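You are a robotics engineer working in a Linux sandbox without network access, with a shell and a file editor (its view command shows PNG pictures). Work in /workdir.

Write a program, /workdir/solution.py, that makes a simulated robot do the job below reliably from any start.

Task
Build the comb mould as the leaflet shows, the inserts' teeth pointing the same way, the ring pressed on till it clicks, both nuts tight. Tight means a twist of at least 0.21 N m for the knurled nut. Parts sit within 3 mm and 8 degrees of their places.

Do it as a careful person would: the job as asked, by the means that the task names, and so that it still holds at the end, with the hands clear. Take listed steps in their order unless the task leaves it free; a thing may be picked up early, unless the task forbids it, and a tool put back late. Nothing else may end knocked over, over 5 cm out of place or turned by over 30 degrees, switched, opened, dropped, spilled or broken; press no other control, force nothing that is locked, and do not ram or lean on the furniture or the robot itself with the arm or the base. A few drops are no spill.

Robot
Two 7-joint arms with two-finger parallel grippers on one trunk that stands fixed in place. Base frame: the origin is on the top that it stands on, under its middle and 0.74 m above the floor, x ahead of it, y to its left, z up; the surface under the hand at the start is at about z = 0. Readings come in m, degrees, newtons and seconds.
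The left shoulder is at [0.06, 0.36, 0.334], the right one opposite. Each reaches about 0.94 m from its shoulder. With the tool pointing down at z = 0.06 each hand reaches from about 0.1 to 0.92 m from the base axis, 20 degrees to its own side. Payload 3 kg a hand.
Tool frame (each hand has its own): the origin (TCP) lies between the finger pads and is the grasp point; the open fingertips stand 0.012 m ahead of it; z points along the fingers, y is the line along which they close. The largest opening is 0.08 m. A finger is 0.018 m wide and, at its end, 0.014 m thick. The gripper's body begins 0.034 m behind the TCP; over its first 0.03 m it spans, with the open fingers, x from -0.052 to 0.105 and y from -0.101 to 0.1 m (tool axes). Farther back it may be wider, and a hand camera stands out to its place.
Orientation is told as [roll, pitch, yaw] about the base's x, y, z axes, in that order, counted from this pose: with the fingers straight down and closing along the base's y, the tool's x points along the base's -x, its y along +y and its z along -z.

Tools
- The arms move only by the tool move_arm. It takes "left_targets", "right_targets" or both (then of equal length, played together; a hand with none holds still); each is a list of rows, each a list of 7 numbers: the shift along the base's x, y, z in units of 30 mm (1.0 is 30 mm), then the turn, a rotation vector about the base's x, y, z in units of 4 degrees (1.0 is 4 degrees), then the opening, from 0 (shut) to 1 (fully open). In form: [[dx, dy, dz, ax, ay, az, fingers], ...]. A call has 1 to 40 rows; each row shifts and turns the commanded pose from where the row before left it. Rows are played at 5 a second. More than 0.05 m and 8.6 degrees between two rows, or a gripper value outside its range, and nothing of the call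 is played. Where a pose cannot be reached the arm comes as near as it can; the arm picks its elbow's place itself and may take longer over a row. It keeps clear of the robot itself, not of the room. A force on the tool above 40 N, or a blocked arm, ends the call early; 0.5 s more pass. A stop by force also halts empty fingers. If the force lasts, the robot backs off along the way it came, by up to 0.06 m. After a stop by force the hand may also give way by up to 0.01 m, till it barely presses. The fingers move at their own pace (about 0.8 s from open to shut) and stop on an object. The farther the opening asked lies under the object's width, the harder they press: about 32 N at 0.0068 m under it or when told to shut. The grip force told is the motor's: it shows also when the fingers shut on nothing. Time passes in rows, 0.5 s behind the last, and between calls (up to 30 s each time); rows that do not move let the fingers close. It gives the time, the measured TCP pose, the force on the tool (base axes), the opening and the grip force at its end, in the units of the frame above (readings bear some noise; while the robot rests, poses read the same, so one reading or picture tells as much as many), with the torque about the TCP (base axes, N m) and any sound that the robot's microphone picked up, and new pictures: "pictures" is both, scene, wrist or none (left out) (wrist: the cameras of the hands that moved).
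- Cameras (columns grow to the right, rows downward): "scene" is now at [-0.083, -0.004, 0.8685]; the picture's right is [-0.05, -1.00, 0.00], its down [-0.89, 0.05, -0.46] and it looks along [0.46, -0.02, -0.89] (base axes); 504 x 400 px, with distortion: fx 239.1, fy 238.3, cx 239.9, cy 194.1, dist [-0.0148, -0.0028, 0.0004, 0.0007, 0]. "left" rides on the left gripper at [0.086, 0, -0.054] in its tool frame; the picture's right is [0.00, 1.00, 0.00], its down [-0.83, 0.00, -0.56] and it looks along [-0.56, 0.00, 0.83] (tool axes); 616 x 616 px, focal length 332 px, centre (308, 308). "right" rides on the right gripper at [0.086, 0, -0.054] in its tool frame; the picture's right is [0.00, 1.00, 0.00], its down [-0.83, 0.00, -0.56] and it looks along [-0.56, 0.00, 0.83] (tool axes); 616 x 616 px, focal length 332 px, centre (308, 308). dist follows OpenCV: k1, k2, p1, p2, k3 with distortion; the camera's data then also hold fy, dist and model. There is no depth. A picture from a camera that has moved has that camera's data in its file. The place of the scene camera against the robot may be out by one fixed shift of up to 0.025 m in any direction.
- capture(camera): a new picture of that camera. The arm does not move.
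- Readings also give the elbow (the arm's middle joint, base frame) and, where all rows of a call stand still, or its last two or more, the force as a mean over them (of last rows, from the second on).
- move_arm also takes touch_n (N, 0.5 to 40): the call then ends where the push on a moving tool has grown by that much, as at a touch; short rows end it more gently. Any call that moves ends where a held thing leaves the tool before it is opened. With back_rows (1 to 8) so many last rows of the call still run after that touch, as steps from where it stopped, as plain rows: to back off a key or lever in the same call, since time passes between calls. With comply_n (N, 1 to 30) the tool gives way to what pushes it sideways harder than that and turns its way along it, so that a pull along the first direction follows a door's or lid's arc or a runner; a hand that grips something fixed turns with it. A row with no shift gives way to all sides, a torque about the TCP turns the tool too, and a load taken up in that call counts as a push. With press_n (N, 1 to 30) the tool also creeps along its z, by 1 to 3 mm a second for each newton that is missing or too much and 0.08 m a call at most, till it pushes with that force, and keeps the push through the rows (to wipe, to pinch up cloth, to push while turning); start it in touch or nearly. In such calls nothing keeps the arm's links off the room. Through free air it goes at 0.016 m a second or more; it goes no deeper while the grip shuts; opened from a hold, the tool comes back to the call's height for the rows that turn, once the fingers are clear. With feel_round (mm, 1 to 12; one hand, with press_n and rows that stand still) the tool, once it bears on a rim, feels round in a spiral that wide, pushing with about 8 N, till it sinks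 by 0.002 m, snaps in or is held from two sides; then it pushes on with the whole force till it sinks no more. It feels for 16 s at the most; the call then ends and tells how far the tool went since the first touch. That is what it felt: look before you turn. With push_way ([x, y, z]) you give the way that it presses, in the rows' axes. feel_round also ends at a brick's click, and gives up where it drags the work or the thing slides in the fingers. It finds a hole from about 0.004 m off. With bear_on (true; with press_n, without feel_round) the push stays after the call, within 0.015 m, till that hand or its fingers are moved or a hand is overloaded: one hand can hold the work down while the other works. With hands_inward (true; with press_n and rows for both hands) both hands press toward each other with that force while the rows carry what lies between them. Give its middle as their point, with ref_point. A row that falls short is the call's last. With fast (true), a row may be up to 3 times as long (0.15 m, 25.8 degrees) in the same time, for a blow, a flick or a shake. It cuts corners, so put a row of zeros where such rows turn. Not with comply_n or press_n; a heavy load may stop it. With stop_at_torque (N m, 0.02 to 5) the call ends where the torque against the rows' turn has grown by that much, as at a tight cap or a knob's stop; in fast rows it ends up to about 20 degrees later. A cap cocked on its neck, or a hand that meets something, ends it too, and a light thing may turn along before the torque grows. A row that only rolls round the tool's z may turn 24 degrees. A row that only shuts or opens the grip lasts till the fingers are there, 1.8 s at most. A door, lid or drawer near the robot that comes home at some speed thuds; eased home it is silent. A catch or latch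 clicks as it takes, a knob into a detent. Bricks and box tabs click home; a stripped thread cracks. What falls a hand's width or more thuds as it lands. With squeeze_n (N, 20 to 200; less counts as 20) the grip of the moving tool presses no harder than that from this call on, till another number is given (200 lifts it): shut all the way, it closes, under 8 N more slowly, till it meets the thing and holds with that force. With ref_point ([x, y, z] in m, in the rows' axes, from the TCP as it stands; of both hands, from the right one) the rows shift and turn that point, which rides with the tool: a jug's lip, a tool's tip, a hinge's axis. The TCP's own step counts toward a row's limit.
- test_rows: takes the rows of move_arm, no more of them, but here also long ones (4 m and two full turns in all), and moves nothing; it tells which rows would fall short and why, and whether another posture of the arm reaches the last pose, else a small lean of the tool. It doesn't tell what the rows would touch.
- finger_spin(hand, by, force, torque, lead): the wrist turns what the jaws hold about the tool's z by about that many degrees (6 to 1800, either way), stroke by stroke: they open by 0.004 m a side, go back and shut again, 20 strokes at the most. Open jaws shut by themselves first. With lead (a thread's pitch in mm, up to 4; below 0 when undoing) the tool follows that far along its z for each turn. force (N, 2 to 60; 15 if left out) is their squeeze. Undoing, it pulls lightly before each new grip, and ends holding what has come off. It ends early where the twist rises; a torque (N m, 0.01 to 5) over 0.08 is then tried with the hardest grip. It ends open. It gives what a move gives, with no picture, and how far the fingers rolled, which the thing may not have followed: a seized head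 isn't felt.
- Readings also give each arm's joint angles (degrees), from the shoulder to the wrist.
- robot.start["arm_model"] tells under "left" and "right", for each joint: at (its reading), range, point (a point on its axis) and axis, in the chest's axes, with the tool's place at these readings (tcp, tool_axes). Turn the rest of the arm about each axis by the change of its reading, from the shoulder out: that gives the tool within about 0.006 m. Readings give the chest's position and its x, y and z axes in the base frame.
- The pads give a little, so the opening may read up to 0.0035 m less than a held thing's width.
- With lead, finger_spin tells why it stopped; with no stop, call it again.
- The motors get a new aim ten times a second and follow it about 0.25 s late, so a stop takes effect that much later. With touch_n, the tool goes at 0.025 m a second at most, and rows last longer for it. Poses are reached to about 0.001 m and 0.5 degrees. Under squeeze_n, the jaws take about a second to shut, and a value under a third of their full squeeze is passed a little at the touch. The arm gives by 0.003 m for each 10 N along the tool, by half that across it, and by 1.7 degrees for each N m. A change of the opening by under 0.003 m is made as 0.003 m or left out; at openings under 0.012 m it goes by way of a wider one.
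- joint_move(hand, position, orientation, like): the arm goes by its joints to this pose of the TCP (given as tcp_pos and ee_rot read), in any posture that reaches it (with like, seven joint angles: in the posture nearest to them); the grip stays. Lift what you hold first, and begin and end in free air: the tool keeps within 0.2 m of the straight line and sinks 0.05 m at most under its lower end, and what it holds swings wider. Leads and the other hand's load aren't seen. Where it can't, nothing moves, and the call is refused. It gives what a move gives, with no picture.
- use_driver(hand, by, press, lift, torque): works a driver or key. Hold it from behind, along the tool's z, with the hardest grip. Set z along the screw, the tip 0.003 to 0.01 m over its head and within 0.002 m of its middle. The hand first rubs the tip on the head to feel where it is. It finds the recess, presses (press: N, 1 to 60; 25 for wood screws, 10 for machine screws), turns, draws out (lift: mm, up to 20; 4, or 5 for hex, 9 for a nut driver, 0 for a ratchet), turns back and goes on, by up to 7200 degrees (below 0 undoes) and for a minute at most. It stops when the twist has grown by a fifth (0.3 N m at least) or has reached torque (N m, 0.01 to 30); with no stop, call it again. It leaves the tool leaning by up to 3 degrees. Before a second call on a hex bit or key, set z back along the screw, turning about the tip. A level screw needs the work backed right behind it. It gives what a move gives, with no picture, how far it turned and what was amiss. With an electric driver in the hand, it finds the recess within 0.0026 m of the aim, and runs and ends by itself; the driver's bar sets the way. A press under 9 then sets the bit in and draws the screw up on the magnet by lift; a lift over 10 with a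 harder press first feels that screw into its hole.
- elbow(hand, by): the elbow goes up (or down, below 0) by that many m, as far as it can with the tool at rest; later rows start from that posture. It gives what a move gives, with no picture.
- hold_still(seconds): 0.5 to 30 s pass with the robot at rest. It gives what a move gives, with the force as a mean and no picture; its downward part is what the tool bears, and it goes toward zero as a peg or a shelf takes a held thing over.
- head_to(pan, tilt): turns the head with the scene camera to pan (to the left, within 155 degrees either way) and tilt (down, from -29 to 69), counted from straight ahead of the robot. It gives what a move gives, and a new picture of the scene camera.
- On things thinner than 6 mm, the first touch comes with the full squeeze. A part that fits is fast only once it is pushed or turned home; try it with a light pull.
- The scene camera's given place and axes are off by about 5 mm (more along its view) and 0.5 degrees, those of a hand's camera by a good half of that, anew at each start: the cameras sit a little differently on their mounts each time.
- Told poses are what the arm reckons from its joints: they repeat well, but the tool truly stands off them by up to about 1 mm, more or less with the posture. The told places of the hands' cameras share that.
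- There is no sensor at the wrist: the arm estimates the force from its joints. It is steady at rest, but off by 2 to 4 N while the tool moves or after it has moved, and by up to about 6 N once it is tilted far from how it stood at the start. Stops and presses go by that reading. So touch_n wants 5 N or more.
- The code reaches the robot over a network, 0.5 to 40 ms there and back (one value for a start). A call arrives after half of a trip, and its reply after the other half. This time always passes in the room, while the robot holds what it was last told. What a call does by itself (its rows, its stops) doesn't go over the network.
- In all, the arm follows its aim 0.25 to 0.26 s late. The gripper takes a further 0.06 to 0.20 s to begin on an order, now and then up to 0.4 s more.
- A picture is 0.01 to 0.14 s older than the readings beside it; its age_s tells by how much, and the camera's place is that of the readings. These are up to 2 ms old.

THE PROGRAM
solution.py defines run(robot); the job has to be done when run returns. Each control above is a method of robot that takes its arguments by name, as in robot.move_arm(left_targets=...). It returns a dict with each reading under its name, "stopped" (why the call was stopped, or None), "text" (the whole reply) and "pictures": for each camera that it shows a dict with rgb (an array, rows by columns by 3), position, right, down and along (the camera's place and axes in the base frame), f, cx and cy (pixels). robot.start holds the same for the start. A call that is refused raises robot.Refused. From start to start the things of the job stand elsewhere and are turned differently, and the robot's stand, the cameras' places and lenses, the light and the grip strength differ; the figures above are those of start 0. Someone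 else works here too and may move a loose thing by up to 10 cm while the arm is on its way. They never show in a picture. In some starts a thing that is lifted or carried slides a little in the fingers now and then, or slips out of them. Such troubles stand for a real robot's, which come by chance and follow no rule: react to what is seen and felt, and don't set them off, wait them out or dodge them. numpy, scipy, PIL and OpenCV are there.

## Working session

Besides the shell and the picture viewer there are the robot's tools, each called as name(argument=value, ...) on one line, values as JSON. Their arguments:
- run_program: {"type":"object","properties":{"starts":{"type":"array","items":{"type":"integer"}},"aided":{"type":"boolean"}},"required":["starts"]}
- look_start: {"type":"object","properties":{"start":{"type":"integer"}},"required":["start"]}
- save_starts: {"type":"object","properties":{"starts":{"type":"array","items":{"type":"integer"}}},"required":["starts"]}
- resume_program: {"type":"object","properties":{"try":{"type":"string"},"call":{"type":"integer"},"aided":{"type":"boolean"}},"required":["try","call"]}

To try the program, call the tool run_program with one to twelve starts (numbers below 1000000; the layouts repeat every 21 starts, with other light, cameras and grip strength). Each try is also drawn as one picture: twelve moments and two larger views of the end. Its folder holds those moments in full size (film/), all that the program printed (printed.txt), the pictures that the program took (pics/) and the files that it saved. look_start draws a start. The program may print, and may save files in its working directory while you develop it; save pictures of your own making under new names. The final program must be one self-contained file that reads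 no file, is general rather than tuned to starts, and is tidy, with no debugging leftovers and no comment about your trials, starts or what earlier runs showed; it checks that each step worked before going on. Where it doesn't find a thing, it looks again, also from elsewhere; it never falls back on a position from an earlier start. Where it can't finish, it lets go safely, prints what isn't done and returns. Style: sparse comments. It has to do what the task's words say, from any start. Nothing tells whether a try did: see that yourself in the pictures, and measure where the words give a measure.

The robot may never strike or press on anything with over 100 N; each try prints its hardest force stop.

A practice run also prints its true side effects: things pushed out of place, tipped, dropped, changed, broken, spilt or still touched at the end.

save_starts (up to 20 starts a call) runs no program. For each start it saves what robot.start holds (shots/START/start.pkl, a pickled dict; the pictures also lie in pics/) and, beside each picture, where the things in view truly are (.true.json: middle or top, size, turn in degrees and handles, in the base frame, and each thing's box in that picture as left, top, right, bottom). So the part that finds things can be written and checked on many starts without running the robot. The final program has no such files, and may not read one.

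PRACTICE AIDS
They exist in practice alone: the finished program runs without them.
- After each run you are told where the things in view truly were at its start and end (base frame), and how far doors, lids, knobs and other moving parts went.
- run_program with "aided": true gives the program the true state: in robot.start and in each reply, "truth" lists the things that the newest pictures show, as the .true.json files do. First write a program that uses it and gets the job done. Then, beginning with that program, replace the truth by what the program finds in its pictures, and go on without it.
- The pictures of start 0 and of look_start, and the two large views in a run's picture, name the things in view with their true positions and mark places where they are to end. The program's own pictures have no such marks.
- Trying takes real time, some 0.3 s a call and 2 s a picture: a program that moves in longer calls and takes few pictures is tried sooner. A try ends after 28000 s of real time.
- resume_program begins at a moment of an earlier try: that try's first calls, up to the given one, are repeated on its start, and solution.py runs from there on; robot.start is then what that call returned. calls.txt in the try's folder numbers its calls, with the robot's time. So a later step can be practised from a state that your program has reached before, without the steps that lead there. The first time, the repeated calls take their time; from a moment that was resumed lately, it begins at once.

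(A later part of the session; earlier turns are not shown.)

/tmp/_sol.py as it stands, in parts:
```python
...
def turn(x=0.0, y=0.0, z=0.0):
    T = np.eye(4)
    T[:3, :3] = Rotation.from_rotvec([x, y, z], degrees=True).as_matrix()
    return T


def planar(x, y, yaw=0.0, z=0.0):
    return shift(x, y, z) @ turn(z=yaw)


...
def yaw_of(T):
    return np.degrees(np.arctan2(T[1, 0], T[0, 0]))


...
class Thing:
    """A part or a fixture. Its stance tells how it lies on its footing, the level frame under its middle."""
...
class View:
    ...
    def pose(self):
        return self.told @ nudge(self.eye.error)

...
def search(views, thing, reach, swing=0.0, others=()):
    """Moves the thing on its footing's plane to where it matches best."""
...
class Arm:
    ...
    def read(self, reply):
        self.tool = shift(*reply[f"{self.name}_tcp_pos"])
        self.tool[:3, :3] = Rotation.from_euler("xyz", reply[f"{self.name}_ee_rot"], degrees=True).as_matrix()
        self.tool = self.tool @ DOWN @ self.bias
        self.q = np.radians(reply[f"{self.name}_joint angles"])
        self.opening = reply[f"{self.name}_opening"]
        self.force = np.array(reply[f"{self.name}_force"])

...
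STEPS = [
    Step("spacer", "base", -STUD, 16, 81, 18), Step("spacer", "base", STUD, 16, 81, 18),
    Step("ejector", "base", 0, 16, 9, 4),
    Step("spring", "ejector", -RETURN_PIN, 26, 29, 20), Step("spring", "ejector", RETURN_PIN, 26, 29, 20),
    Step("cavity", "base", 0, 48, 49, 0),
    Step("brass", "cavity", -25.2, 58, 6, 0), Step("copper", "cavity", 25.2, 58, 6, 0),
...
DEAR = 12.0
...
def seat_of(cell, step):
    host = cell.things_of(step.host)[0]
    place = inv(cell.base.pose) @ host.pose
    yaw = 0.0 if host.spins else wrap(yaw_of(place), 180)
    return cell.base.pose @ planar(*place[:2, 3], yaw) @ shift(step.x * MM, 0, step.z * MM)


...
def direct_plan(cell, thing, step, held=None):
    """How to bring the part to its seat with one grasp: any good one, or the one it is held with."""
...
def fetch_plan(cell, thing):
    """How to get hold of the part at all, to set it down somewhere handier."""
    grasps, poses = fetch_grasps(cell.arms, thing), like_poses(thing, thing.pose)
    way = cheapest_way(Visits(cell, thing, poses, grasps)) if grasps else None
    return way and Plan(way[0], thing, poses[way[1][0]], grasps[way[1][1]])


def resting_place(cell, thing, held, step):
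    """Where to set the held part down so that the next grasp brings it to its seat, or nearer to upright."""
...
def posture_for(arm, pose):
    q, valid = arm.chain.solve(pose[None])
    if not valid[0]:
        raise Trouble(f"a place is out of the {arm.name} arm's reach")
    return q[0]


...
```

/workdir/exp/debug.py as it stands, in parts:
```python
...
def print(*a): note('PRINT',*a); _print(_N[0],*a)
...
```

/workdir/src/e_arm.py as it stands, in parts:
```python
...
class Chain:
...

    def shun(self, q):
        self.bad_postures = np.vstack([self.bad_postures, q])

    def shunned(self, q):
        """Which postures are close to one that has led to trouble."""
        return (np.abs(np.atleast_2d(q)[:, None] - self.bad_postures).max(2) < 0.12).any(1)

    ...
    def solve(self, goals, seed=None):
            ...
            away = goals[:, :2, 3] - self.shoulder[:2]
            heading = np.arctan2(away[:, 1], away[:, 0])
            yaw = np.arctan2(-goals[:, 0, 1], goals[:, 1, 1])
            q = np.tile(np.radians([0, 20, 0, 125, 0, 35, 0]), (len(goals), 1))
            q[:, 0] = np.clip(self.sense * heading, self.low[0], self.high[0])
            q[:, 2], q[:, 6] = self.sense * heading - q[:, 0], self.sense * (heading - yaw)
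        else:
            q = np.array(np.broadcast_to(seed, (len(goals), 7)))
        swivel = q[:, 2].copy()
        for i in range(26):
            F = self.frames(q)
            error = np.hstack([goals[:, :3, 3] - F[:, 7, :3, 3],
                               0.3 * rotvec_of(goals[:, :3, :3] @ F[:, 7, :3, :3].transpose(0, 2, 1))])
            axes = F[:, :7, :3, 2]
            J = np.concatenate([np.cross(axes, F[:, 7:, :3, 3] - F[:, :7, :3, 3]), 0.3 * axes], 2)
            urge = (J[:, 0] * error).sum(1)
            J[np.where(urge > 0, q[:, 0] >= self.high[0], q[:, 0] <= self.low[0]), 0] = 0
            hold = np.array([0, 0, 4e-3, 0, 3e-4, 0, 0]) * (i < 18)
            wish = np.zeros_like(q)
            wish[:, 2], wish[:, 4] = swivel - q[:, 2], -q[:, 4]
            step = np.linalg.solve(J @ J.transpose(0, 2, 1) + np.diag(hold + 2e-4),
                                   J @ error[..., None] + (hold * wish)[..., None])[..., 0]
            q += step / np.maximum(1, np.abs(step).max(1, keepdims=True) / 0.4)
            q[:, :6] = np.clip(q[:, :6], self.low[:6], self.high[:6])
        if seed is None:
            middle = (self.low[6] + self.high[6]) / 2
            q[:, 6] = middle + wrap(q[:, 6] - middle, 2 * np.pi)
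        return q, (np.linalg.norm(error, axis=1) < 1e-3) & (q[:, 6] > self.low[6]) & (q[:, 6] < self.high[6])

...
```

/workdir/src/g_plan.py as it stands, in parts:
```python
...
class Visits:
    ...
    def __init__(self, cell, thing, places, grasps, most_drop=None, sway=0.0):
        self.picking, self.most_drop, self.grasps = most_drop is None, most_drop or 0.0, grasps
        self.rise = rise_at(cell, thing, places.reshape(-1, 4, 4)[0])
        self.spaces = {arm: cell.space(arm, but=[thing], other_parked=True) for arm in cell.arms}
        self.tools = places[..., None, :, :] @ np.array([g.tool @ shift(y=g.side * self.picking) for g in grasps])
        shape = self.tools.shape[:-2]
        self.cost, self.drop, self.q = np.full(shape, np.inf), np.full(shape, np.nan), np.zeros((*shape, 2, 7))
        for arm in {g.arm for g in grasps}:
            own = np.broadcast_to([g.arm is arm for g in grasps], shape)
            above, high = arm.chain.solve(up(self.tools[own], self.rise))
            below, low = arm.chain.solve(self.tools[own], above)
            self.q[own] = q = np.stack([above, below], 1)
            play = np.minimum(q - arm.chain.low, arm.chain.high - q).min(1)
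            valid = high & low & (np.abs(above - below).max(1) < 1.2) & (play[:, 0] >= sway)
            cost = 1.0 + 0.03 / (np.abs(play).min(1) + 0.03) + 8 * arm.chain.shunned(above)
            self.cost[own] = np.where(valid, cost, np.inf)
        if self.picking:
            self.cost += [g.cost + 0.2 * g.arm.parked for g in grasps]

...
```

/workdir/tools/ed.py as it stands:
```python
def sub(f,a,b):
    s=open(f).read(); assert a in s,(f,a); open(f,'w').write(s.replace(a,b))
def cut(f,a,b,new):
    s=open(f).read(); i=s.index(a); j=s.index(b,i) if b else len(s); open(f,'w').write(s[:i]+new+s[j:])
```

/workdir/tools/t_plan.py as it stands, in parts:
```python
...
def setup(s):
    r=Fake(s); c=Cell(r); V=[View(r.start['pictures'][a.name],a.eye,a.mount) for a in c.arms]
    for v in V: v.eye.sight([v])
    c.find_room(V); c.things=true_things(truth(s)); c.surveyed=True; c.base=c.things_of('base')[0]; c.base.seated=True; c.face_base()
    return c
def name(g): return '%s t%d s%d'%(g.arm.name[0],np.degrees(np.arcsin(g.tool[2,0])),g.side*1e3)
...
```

```bash
cd /workdir/tools && python - <<'E'
from ed import *
f='/workdir/src/e_arm.py'
sub(f,'''    def shun(self, q):
''','''    def fenced(self, q):
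        """The first joint's angles, kept the farther from its limits the more the robot's own choice of elbow strays."""
        stray = 0.2 * np.abs(q[:, 2]) + 0.25 * np.exp(-(q[:, 1] / 0.2) ** 2)
        return np.clip(q[:, 0], self.low[0] + stray, self.high[0] - stray)

    def shun(self, q):
''')
sub(f,'''            urge = (J[:, 0] * error).sum(1)
            J[np.where(urge > 0, q[:, 0] >= self.high[0], q[:, 0] <= self.low[0]), 0] = 0
''','''            J[held_back, 0] = 0
''')
sub(f,'''        swivel = q[:, 2].copy()
''','''        swivel, held_back = q[:, 2].copy(), np.zeros(len(q), bool)
''')
sub(f,'''            q[:, :6] = np.clip(q[:, :6], self.low[:6], self.high[:6])
''','''            held_back |= self.fenced(q) != q[:, 0]
            q[:, :6] = np.clip(np.column_stack([self.fenced(q), q[:, 1:6]]), self.low[:6], self.high[:6])
''')
f='/workdir/src/g_plan.py'
sub(f,"cost = 1.0 + 0.03 / (np.abs(play).min(1) + 0.03) + 8 * arm.chain.shunned(above)",
 "cost = 1.0 + 0.03 / (np.abs(play).min(1) + 0.03) + 8 * arm.chain.shunned(above) + 12 * np.abs(below[:, 2])")
E
cat > t_tmp.py <<'E'
from t_plan import *
np.set_printoptions(precision=0,suppress=True,linewidth=170)
for s in map(int,sys.argv[1:]):
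    c=setup(s)
    if s==14: c.things+=[Thing('spring',planar(.14,.037)),Thing('spring',planar(.081,.122))]
    print(s,'base',c.base.pose[:2,3]*1e3,yaw_of(c.base.pose))
    Q=lambda a,p:np.degrees(posture_for(a,p)).astype(int)
    for step in STEPS:
        T=[t for t in c.things if t.kind==step.kind and not t.seated]; seat=seat_of(c,step)
        if not T: th=Thing(step.kind,seat); c.things.append(th); th.seated=True; print(step.kind,'unseen'); continue
        th=T[0]
        p=direct_plan(c,th,step)
        if not p or p.cost>DEAR:
            f=fetch_plan(c,th); print(step.kind,p and round(p.cost,1),'fetch',f and (name(f.grasp),round(f.cost,1),Q(f.grasp.arm,f.pose@f.grasp.tool)),end=' ')
            if f:
                g=f.grasp._replace(side=0); th.pose=f.pose; th.pose=resting_place(c,th,g,step); print(th.pose[:2,3]*1e3,Q(g.arm,th.pose@g.tool)); p=direct_plan(c,th,step)
        if p:
            a=p.grasp.arm
            print(step.kind,a.name,round(p.cost,1),*([Q(a,p.pose@p.grasp.tool),Q(a,seat@turn(z=p.yaw)@p.grasp.tool)] if a.name=='left' else []))
        th.pose=seat; th.seated=True
E
python t_tmp.py 14 17
```

```text
14 base [440.  56.] 6.000000000000001
spacer right 4.0
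spacer right 4.2
ejector None fetch ('r t14 s0', np.float64(1.6), array([ 31,  13,   0, 163,  -2,  17,   0])) [ 275. -106.] [ 50  18   0 153  -6  23  -3]
ejector right 2.4
spring 26.4 fetch ('r t25 s0', np.float64(1.4), array([ 78,  24,   0, 135,   1,  44,   1])) [471. -66.] [ 34  35   0 114   2  54   3]
spring right 4.9
spring None fetch ('r t14 s0', np.float64(1.8), array([ 84,  28,   1, 130,  16,  33,  25])) [471. -66.] [ 35  31   0 123   1  40   3]
spring right 4.9
cavity None fetch ('r t14 s0', np.float64(4.3), array([ 83,  31,  -3, 127, -36,  22, -63])) [236.  13.] [ 68  26   0 135  -9  32 -13]
cavity right 1.2
brass None fetch ('r t52 s0', np.float64(3.5), array([ 64,  29,   1, 138,  44,  59,  11])) Traceback (most recent call last):
  File "/workdir/tools/t_tmp.py", line 16, in <module>
    g=f.grasp._replace(side=0); th.pose=f.pose; th.pose=resting_place(c,th,g,step); print(th.pose[:2,3]*1e3,Q(g.arm,th.pose@g.tool)); p=direct_plan(c,th,step)
                                                                                                            ~^^^^^^^^^^^^^^^^^^^^^^
  File "/workdir/tools/t_tmp.py", line 7, in <lambda>
    Q=lambda a,p:np.degrees(posture_for(a,p)).astype(int)
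                            ~~~~~~~~~~~^^^^^
  File "/tmp/_sol.py", line 1634, in posture_for
    raise Trouble(f"a place is out of the {arm.name} arm's reach")
_sol.Trouble: a place is out of the right arm's reach
```

```bash
cd /workdir/tools && python - <<'E'
from ed import *
f='/workdir/src/g_plan.py'
sub(f,"""            cost = 1.0 + 0.03 / (np.abs(play).min(1) + 0.03) + 8 * arm.chain.shunned(above) + 12 * np.abs(below[:, 2])
""","""            swivel = np.maximum(np.abs(below[:, 2]) - 0.06, 0)
            cost = 1.0 + 0.03 / (np.abs(play).min(1) + 0.03) + 8 * arm.chain.shunned(above) + 12 * swivel
""")
E
sed -i 's/posture_for(a,p))/posture_for(a,up(p,.045)))/' t_tmp.py; python t_tmp.py 14 17
```

```text
14 base [440.  56.] 6.000000000000001
spacer right 3.4
spacer right 3.2
ejector None fetch ('r t14 s0', np.float64(1.5), array([ 31,   2,   0, 165,  -1,  26,  -1])) [ 275. -106.] [ 50   8   0 155  -4  30  -5]
ejector right 2.4
spring 25.0 fetch ('r t-14 s0', np.float64(1.5), array([  76,   13,    0,  145,   13,   34, -160])) [471. -66.] [  32   23    1  129   22   35 -136]
spring right 4.9
spring None fetch ('r t14 s0', np.float64(1.2), array([ 84,  21,   0, 133,  20,  35,  37])) [471. -66.] [ 35  25   0 124   1  44   3]
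spring right 4.9
cavity None fetch ('r t14 s0', np.float64(3.6), array([ 82,  25,  -2, 130, -32,  26, -67])) [236.  13.] [ 68  19   0 136  -8  37 -14]
cavity right 1.2
brass None fetch ('r t52 s0', np.float64(3.0), array([ 64,  21,   1, 141,  42,  63,  15])) [236.  13.] [ 49  16   0 150  99  48  15]
brass right 2.8
copper 24.1 fetch ('r t35 s0', np.float64(1.6), array([ 62,   4,   0, 163,  12,  46,   4])) [471. -66.] [ 25  29   1 119  34  56  31]
copper right 2.9
bush right 2.7
bush None fetch ('r t14 s0', np.float64(1.0), array([  24,   67,    0,   56,    0,   41, -180])) [511. -66.] [ 35  29   0 118  -8  45 -18]
bush right 2.5
top right 1.8
sprue right 4.1
ring left 8.6 [ 16  63   0  59   0  57 -88] [   3   10   33  139  -10   32 -127]
nut right 2.1
nut right 2.0
17 base [317. -24.] -87.0
spacer right 3.7
spacer right 6.4
ejector None fetch ('r t45 s0', np.float64(3.3), array([ 77,   7,   0, 162,  -4,  54,   0])) [ 509. -183.] [  8  36   1 109  27  73  22]
ejector right 2.1
spring right 4.8
spring right 5.0
cavity right 2.3
brass None fetch ('r t45 s0', np.float64(2.2), array([ 39,   7,   0, 163,  -8,  54,  -1])) [548. -63.] [ 42  44  -1  95 -32  75 -30]
brass right 2.8
copper right 5.2
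bush right 2.5
bush None fetch ('l t25 s0', np.float64(2.2), array([  18,   65,    4,   62,   -5,   26, -179])) [548. 137.] [ 17  26   0 129 -90   7 -72]
bush right 2.6
top 12.4 fetch ('l t0 s0', np.float64(1.2), array([ 16,  40,   0, 101,   0,  37, -99])) [666.  97.] [ 18  41   5 100  -6  38 -92]
top right 1.9
sprue right 4.2
ring right 2.5
nut right 1.8
nut None fetch ('r t14 s0', np.float64(0.9), array([  29,   60,    0,   68,   -3,   36, -169])) [470.  17.] [ 41  32   0 113   3  49   8]
nut right 1.9
```

```bash
cd /workdir && grep -n "SLIP\|recognise\|PRINT\|== ejec\|SOUND" runs/036_start82/notes.txt | sed -n 13,24p | cut -c1-300; echo; grep -n "SLIP\|recognise ejec\|PRINT\|== ejec\|SOUND\|see ejec" runs/036_start63/notes.txt | cut -c1-300; ls runs/036_start82/pics | tail -5; ls runs/036_start82/film
```

```text
13:63 81s recognise nut [('+', 0.89, 0, [457, -188, 0]), ('+', 0.86, 0, [429, -105, 0]), ('', 0.39, 0, [59, 274, 0]), ('', 0.31, 0, [703, -171, 0])]
32:108 168s SLIP at [180.4  10.2  44.2] in base [-379.8  -17.9   44.7] 168
33:108 168s PRINT Trying again: the spacer slipped out.
35:119 183s recognise spacer [('+', 0.86, 0, [179, 10, 0]), ('', 0.34, 0, [155, 8, 0]), ('', 0.33, 89, [173, 9, 0])]
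54:161 249s == ejector ('direct', 'right', 2.1, np.float64(0.0), 0)
58:177 268s SLIP at [566.3 110.  187.7] in base [  4.7  86.9 187.8] 268
59:177 268s PRINT Trying again: the ejector slipped out.
61:189 289s recognise ejector [('', 0.48, 89, [569, 112, 0]), ('', 0.32, 89, [658, -23, 15]), ('', 0.32, 89, [566, 76, 14])]
62:218 338s recognise ejector [('+', 0.5, 89, [569, 112, 0]), ('', 0.35, 180, [566, 113, 0]), ('', 0.31, 89, [693, 357, 0])]
64:218 338s == ejector shove
65:218 338s PRINT Trying again: no hand can get at the ejector.
67:218 338s == ejector shove

2:59 80s recognise ejector [('+', 0.89, 0, [406, -223, 0]), ('', 0.33, 0, [301, 118, 0]), ('', 0.33, 0, [316, 165, 0])]
42:124 197s == ejector ('direct', 'right', 2.2, np.float64(0.0), 0)
43:131 205s see ejector 0.88 [ 406.9 -223.2    0.3]
48:146 223s SLIP at [519.2  39.2  31.3] in base [-0.   0.2 30.9] 223
49:146 223s PRINT Trying again: the ejector slipped out.
51:160 250s recognise ejector [('', 0.45, 0, [519, 26, 16]), ('', 0.34, 180, [525, 42, 15]), ('', 0.33, 89, [642, 169, 0])]
52:194 306s recognise ejector [('', 0.5, 0, [520, 29, 20]), ('', 0.45, 0, [519, 27, 15]), ('', 0.42, 89, [293, 167, 0])]
53:257 412s recognise ejector [('', 0.49, 0, [518, 27, 16]), ('', 0.41, 0, [520, 28, 19]), ('', 0.38, 89, [774, -138, 0])]
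54:257 412s PRINT Trying again: the ejector can't be found.
56:269 458s recognise ejector [('', 0.47, 0, [518, 26, 16]), ('', 0.33, 89, [642, 170, 0]), ('', 0.32, 180, [526, 40, 16])]
57:303 519s recognise ejector [('', 0.49, 0, [520, 29, 20]), ('', 0.45, 0, [519, 27, 15]), ('', 0.43, 89, [293, 167, 0])]
58:376 639s recognise ejector [('', 0.46, 0, [519, 27, 16]), ('', 0.38, 0, [519, 29, 22]), ('', 0.37, 0, [519, 28, 19])]
59:376 639s PRINT Trying again: the ejector can't be found.
61:390 687s recognise ejector [('', 0.49, 0, [519, 26, 18]), ('', 0.33, 180, [526, 41, 16]), ('', 0.33, 89, [642, 169, 0])]
62:424 745s recognise ejector [('', 0.49, 0, [520, 28, 20]), ('', 0.45, 0, [519, 27, 15]), ('', 0.42, 89, [295, 167, 0])]
63:501 862s recognise ejector [('', 0.47, 0, [519, 26, 15]), ('', 0.36, 89, [96, -22, 0]), ('', 0.36, 89, [552, 147, 0])]
64:501 862s PRINT Trying again: the ejector can't be found.
66:513 905s recognise ejector [('', 0.48, 0, [518, 26, 16]), ('', 0.36, 180, [525, 41, 15]), ('', 0.33, 89, [394, -14, 0])]
67:547 962s recognise ejector [('+', 0.56, 0, [519, 29, 20]), ('', 0.44, 0, [519, 27, 15]), ('', 0.43, 89, [293, 167, 0])]
69:547 962s == ejector ('direct', 'right', 3.1, np.float64(0.0), 0)
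70:554 992s see ejector 0.89 [519.6  26.6  25.1]
71:554 992s PRINT Trying again: the ejector has moved a little.
73:554 992s == ejector ('direct', 'right', 2.7, np.float64(0.0), 0)
74:560 997s see ejector 0.90 [519.6  26.5  24.9]
150:757 1254s PRINT Trying again: the copper has moved a little.
244:1013 1575s SOUND ['heard: snap']
292:1150 1948s SLIP at [ 517.8 -105.2   44.2] in base [  -5.9 -143.8   43.4] 1.95e+03
293:1150 1948s PRINT Trying again: the nut slipped out.
300:1175 2004s SLIP at [557.3 -73.7  83.3] in base [  34.6 -113.7   82.5] 2e+03
301:1175 2004s PRINT Trying again: the nut slipped out.
308:1207 2076s SOUND ['heard: thud']
309:1207 2076s SLIP at [609.9 -35.2 102.3] in base [ 88.5 -77.  101.5] 2.08e+03
310:1207 2076s PRINT Trying again: the nut slipped out.
342:1310 2415s PRINT The mould is built.
243_left.png
247_right.json
247_right.png
250_right.json
250_right.png
00_0s.png
01_22s.png
02_40s.png
03_57s.png
04_74s.png
05_119s.png
06_153s.png
07_182s.png
08_216s.png
09_256s.png
10_304s.png
11_371s.png
```

View /workdir/runs/036_start82/film.png

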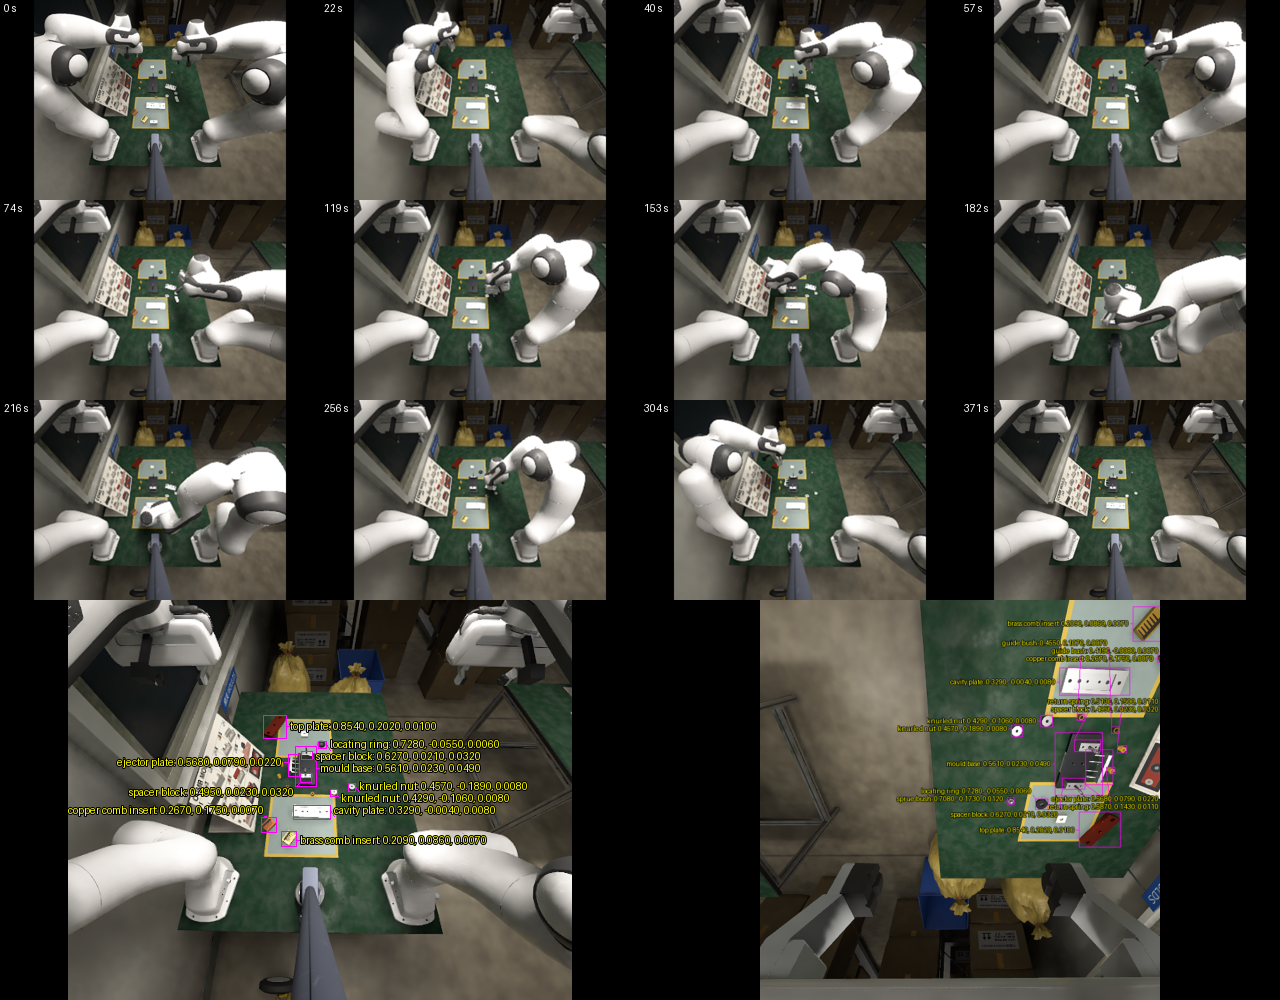

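```bash
cd /workdir && ls runs/036_start82/pics | grep png | tr '\n' ' ' | tail -c 400; python - <<'E'
import cv2,glob,numpy as np
fs=sorted(glob.glob('/workdir/runs/036_start82/pics/*t.png'))[-14:]
ims=[cv2.resize((255*(cv2.imread(f)/255.)**.7).astype('u1'),(410,410)) for f in fs[:8]]
cv2.imwrite('/workdir/v/a.jpg',np.vstack([np.hstack(ims[:4]),np.hstack(ims[4:8])]))
E
```

```text
ng 112_right.png 116_right.png 120_right.png 124_right.png 134_right.png 137_right.png 141_right.png 146_right.png 149_right.png 165_right.png 174_right.png 178_right.png 185_right.png 188_right.png 193_right.png 197_right.png 204_right.png 210_left.png 213_left.png 219_right.png 224_left.png 227_left.png 230_left.png 233_left.png 236_left.png 240_left.png 243_left.png 247_right.png 250_right.png 
```

View /workdir/v/a.jpg

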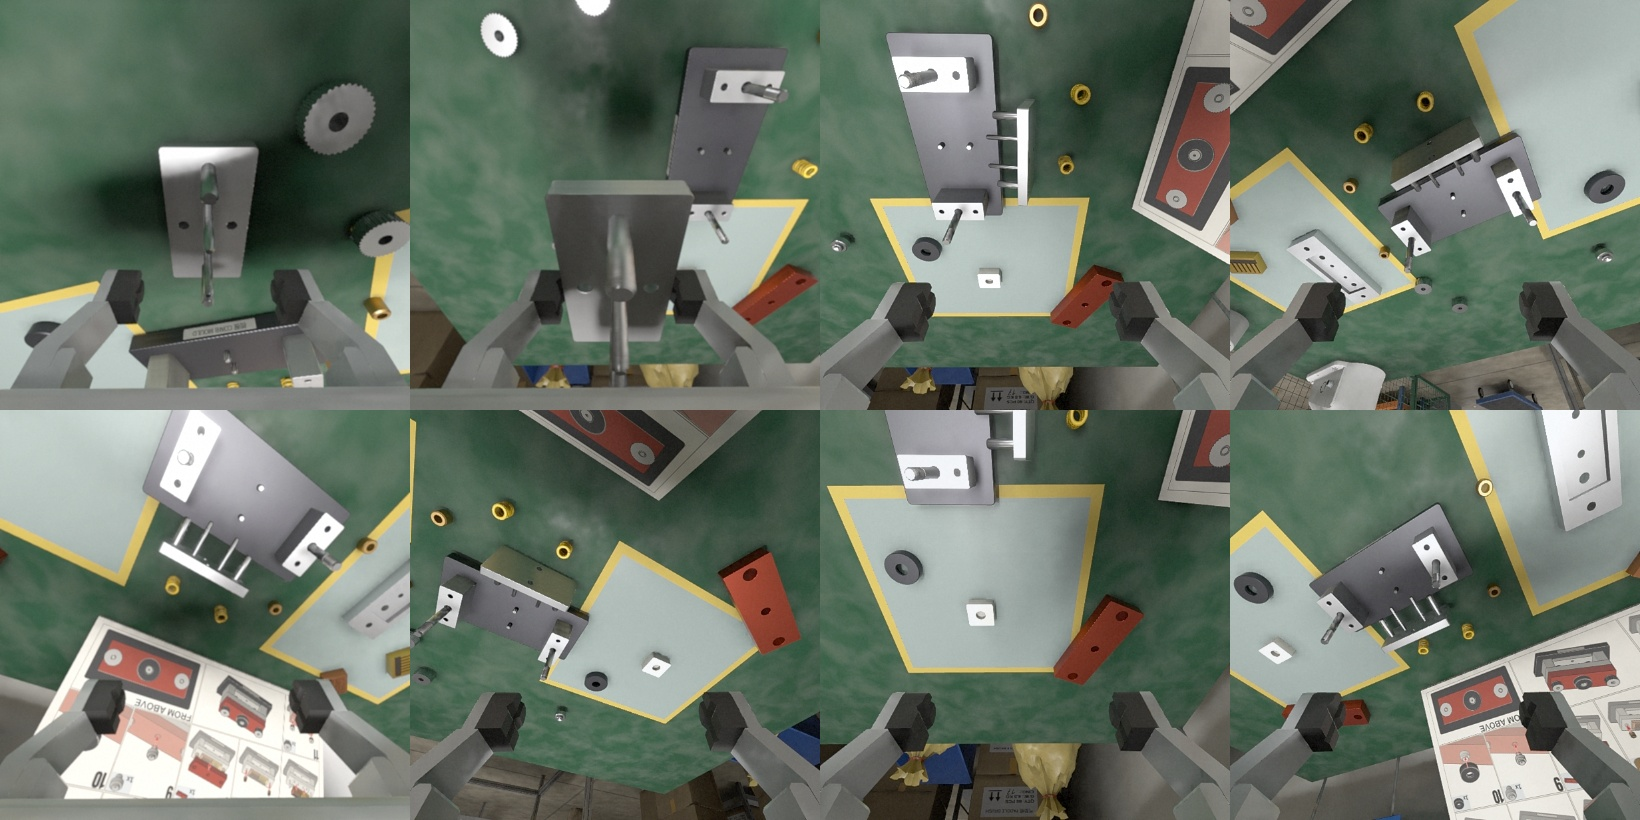

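```bash
cd /workdir && python - <<'E'
import glob,re
n=0
for f in sorted(glob.glob('runs/0[23]*/notes.txt')):
    L=open(f).read().split('\n'); held=None; kind=None; out=[]
    for l in L:
        w=l.split()
        if len(w)<3: continue
        if w[2]=='==': kind=w[3]
        if w[2]=='held': held=int(w[1][:-1])
        if w[2]=='SLIP': out.append('%s +%ds %s'%(kind,int(w[1][:-1])-held,re.search(r'in base (\[.*?\])',l).group(1).replace('  ',' ')))
    if any('held' in l for l in L): n+=1
    if out: print(f[5:17],out)
print(n)
E
```

```text
021_start1/n ['top +2s [-286.8 320.  45.7]', 'ring +1s [-91. 346.2 44.9]']
021_start10/ ['spacer +3s [-49. 273.7 65.1]', 'sprue +1s [ 59.5 -193.3  43.7]']
024_start1/n ['nut +2s [ 82.8 262.3 42.8]', 'nut +4s [ 78.5 246.4 58.3]']
029_start49/ ['copper +10s [ 25.5  0.7 118.8]']
029_start50/ ['spacer +3s [-319.  -10.7  76. ]', 'cavity +2s [-241.1  62.  45.1]', 'brass +3s [ 79.2 -156.6  53.2]', 'nut +2s [ 55.7 117.7 50.8]']
030_start45/ ['spacer +3s [-185.7  2.2  56.8]', 'brass +3s [-55.7 -75.4 98.4]']
030_start46/ ['sprue +4s [-177.7 192.5  43.2]', 'nut +4s [-197.4 109.2  84.9]']
030_start54/ ['spacer +2s [130.9 366.5 44.9]']
030_start57/ ['brass +1s [175.2 38.1 45.3]', 'top +25s [ -0.4 -110.  188.6]', 'top +3s [184.5 160.6 97.4]', 'nut +3s [152.1 -17.  73.2]']
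036_start63/ ['ejector +13s [-0.  0.2 30.9]', 'nut +2s [ -5.9 -143.8  43.4]', 'nut +3s [ 34.6 -113.7  82.5]', 'nut +4s [ 88.5 -77. 101.5]']
036_start82/ ['spacer +1s [-379.8 -17.9  44.7]', 'ejector +6s [ 4.7 86.9 187.8]']
34
```

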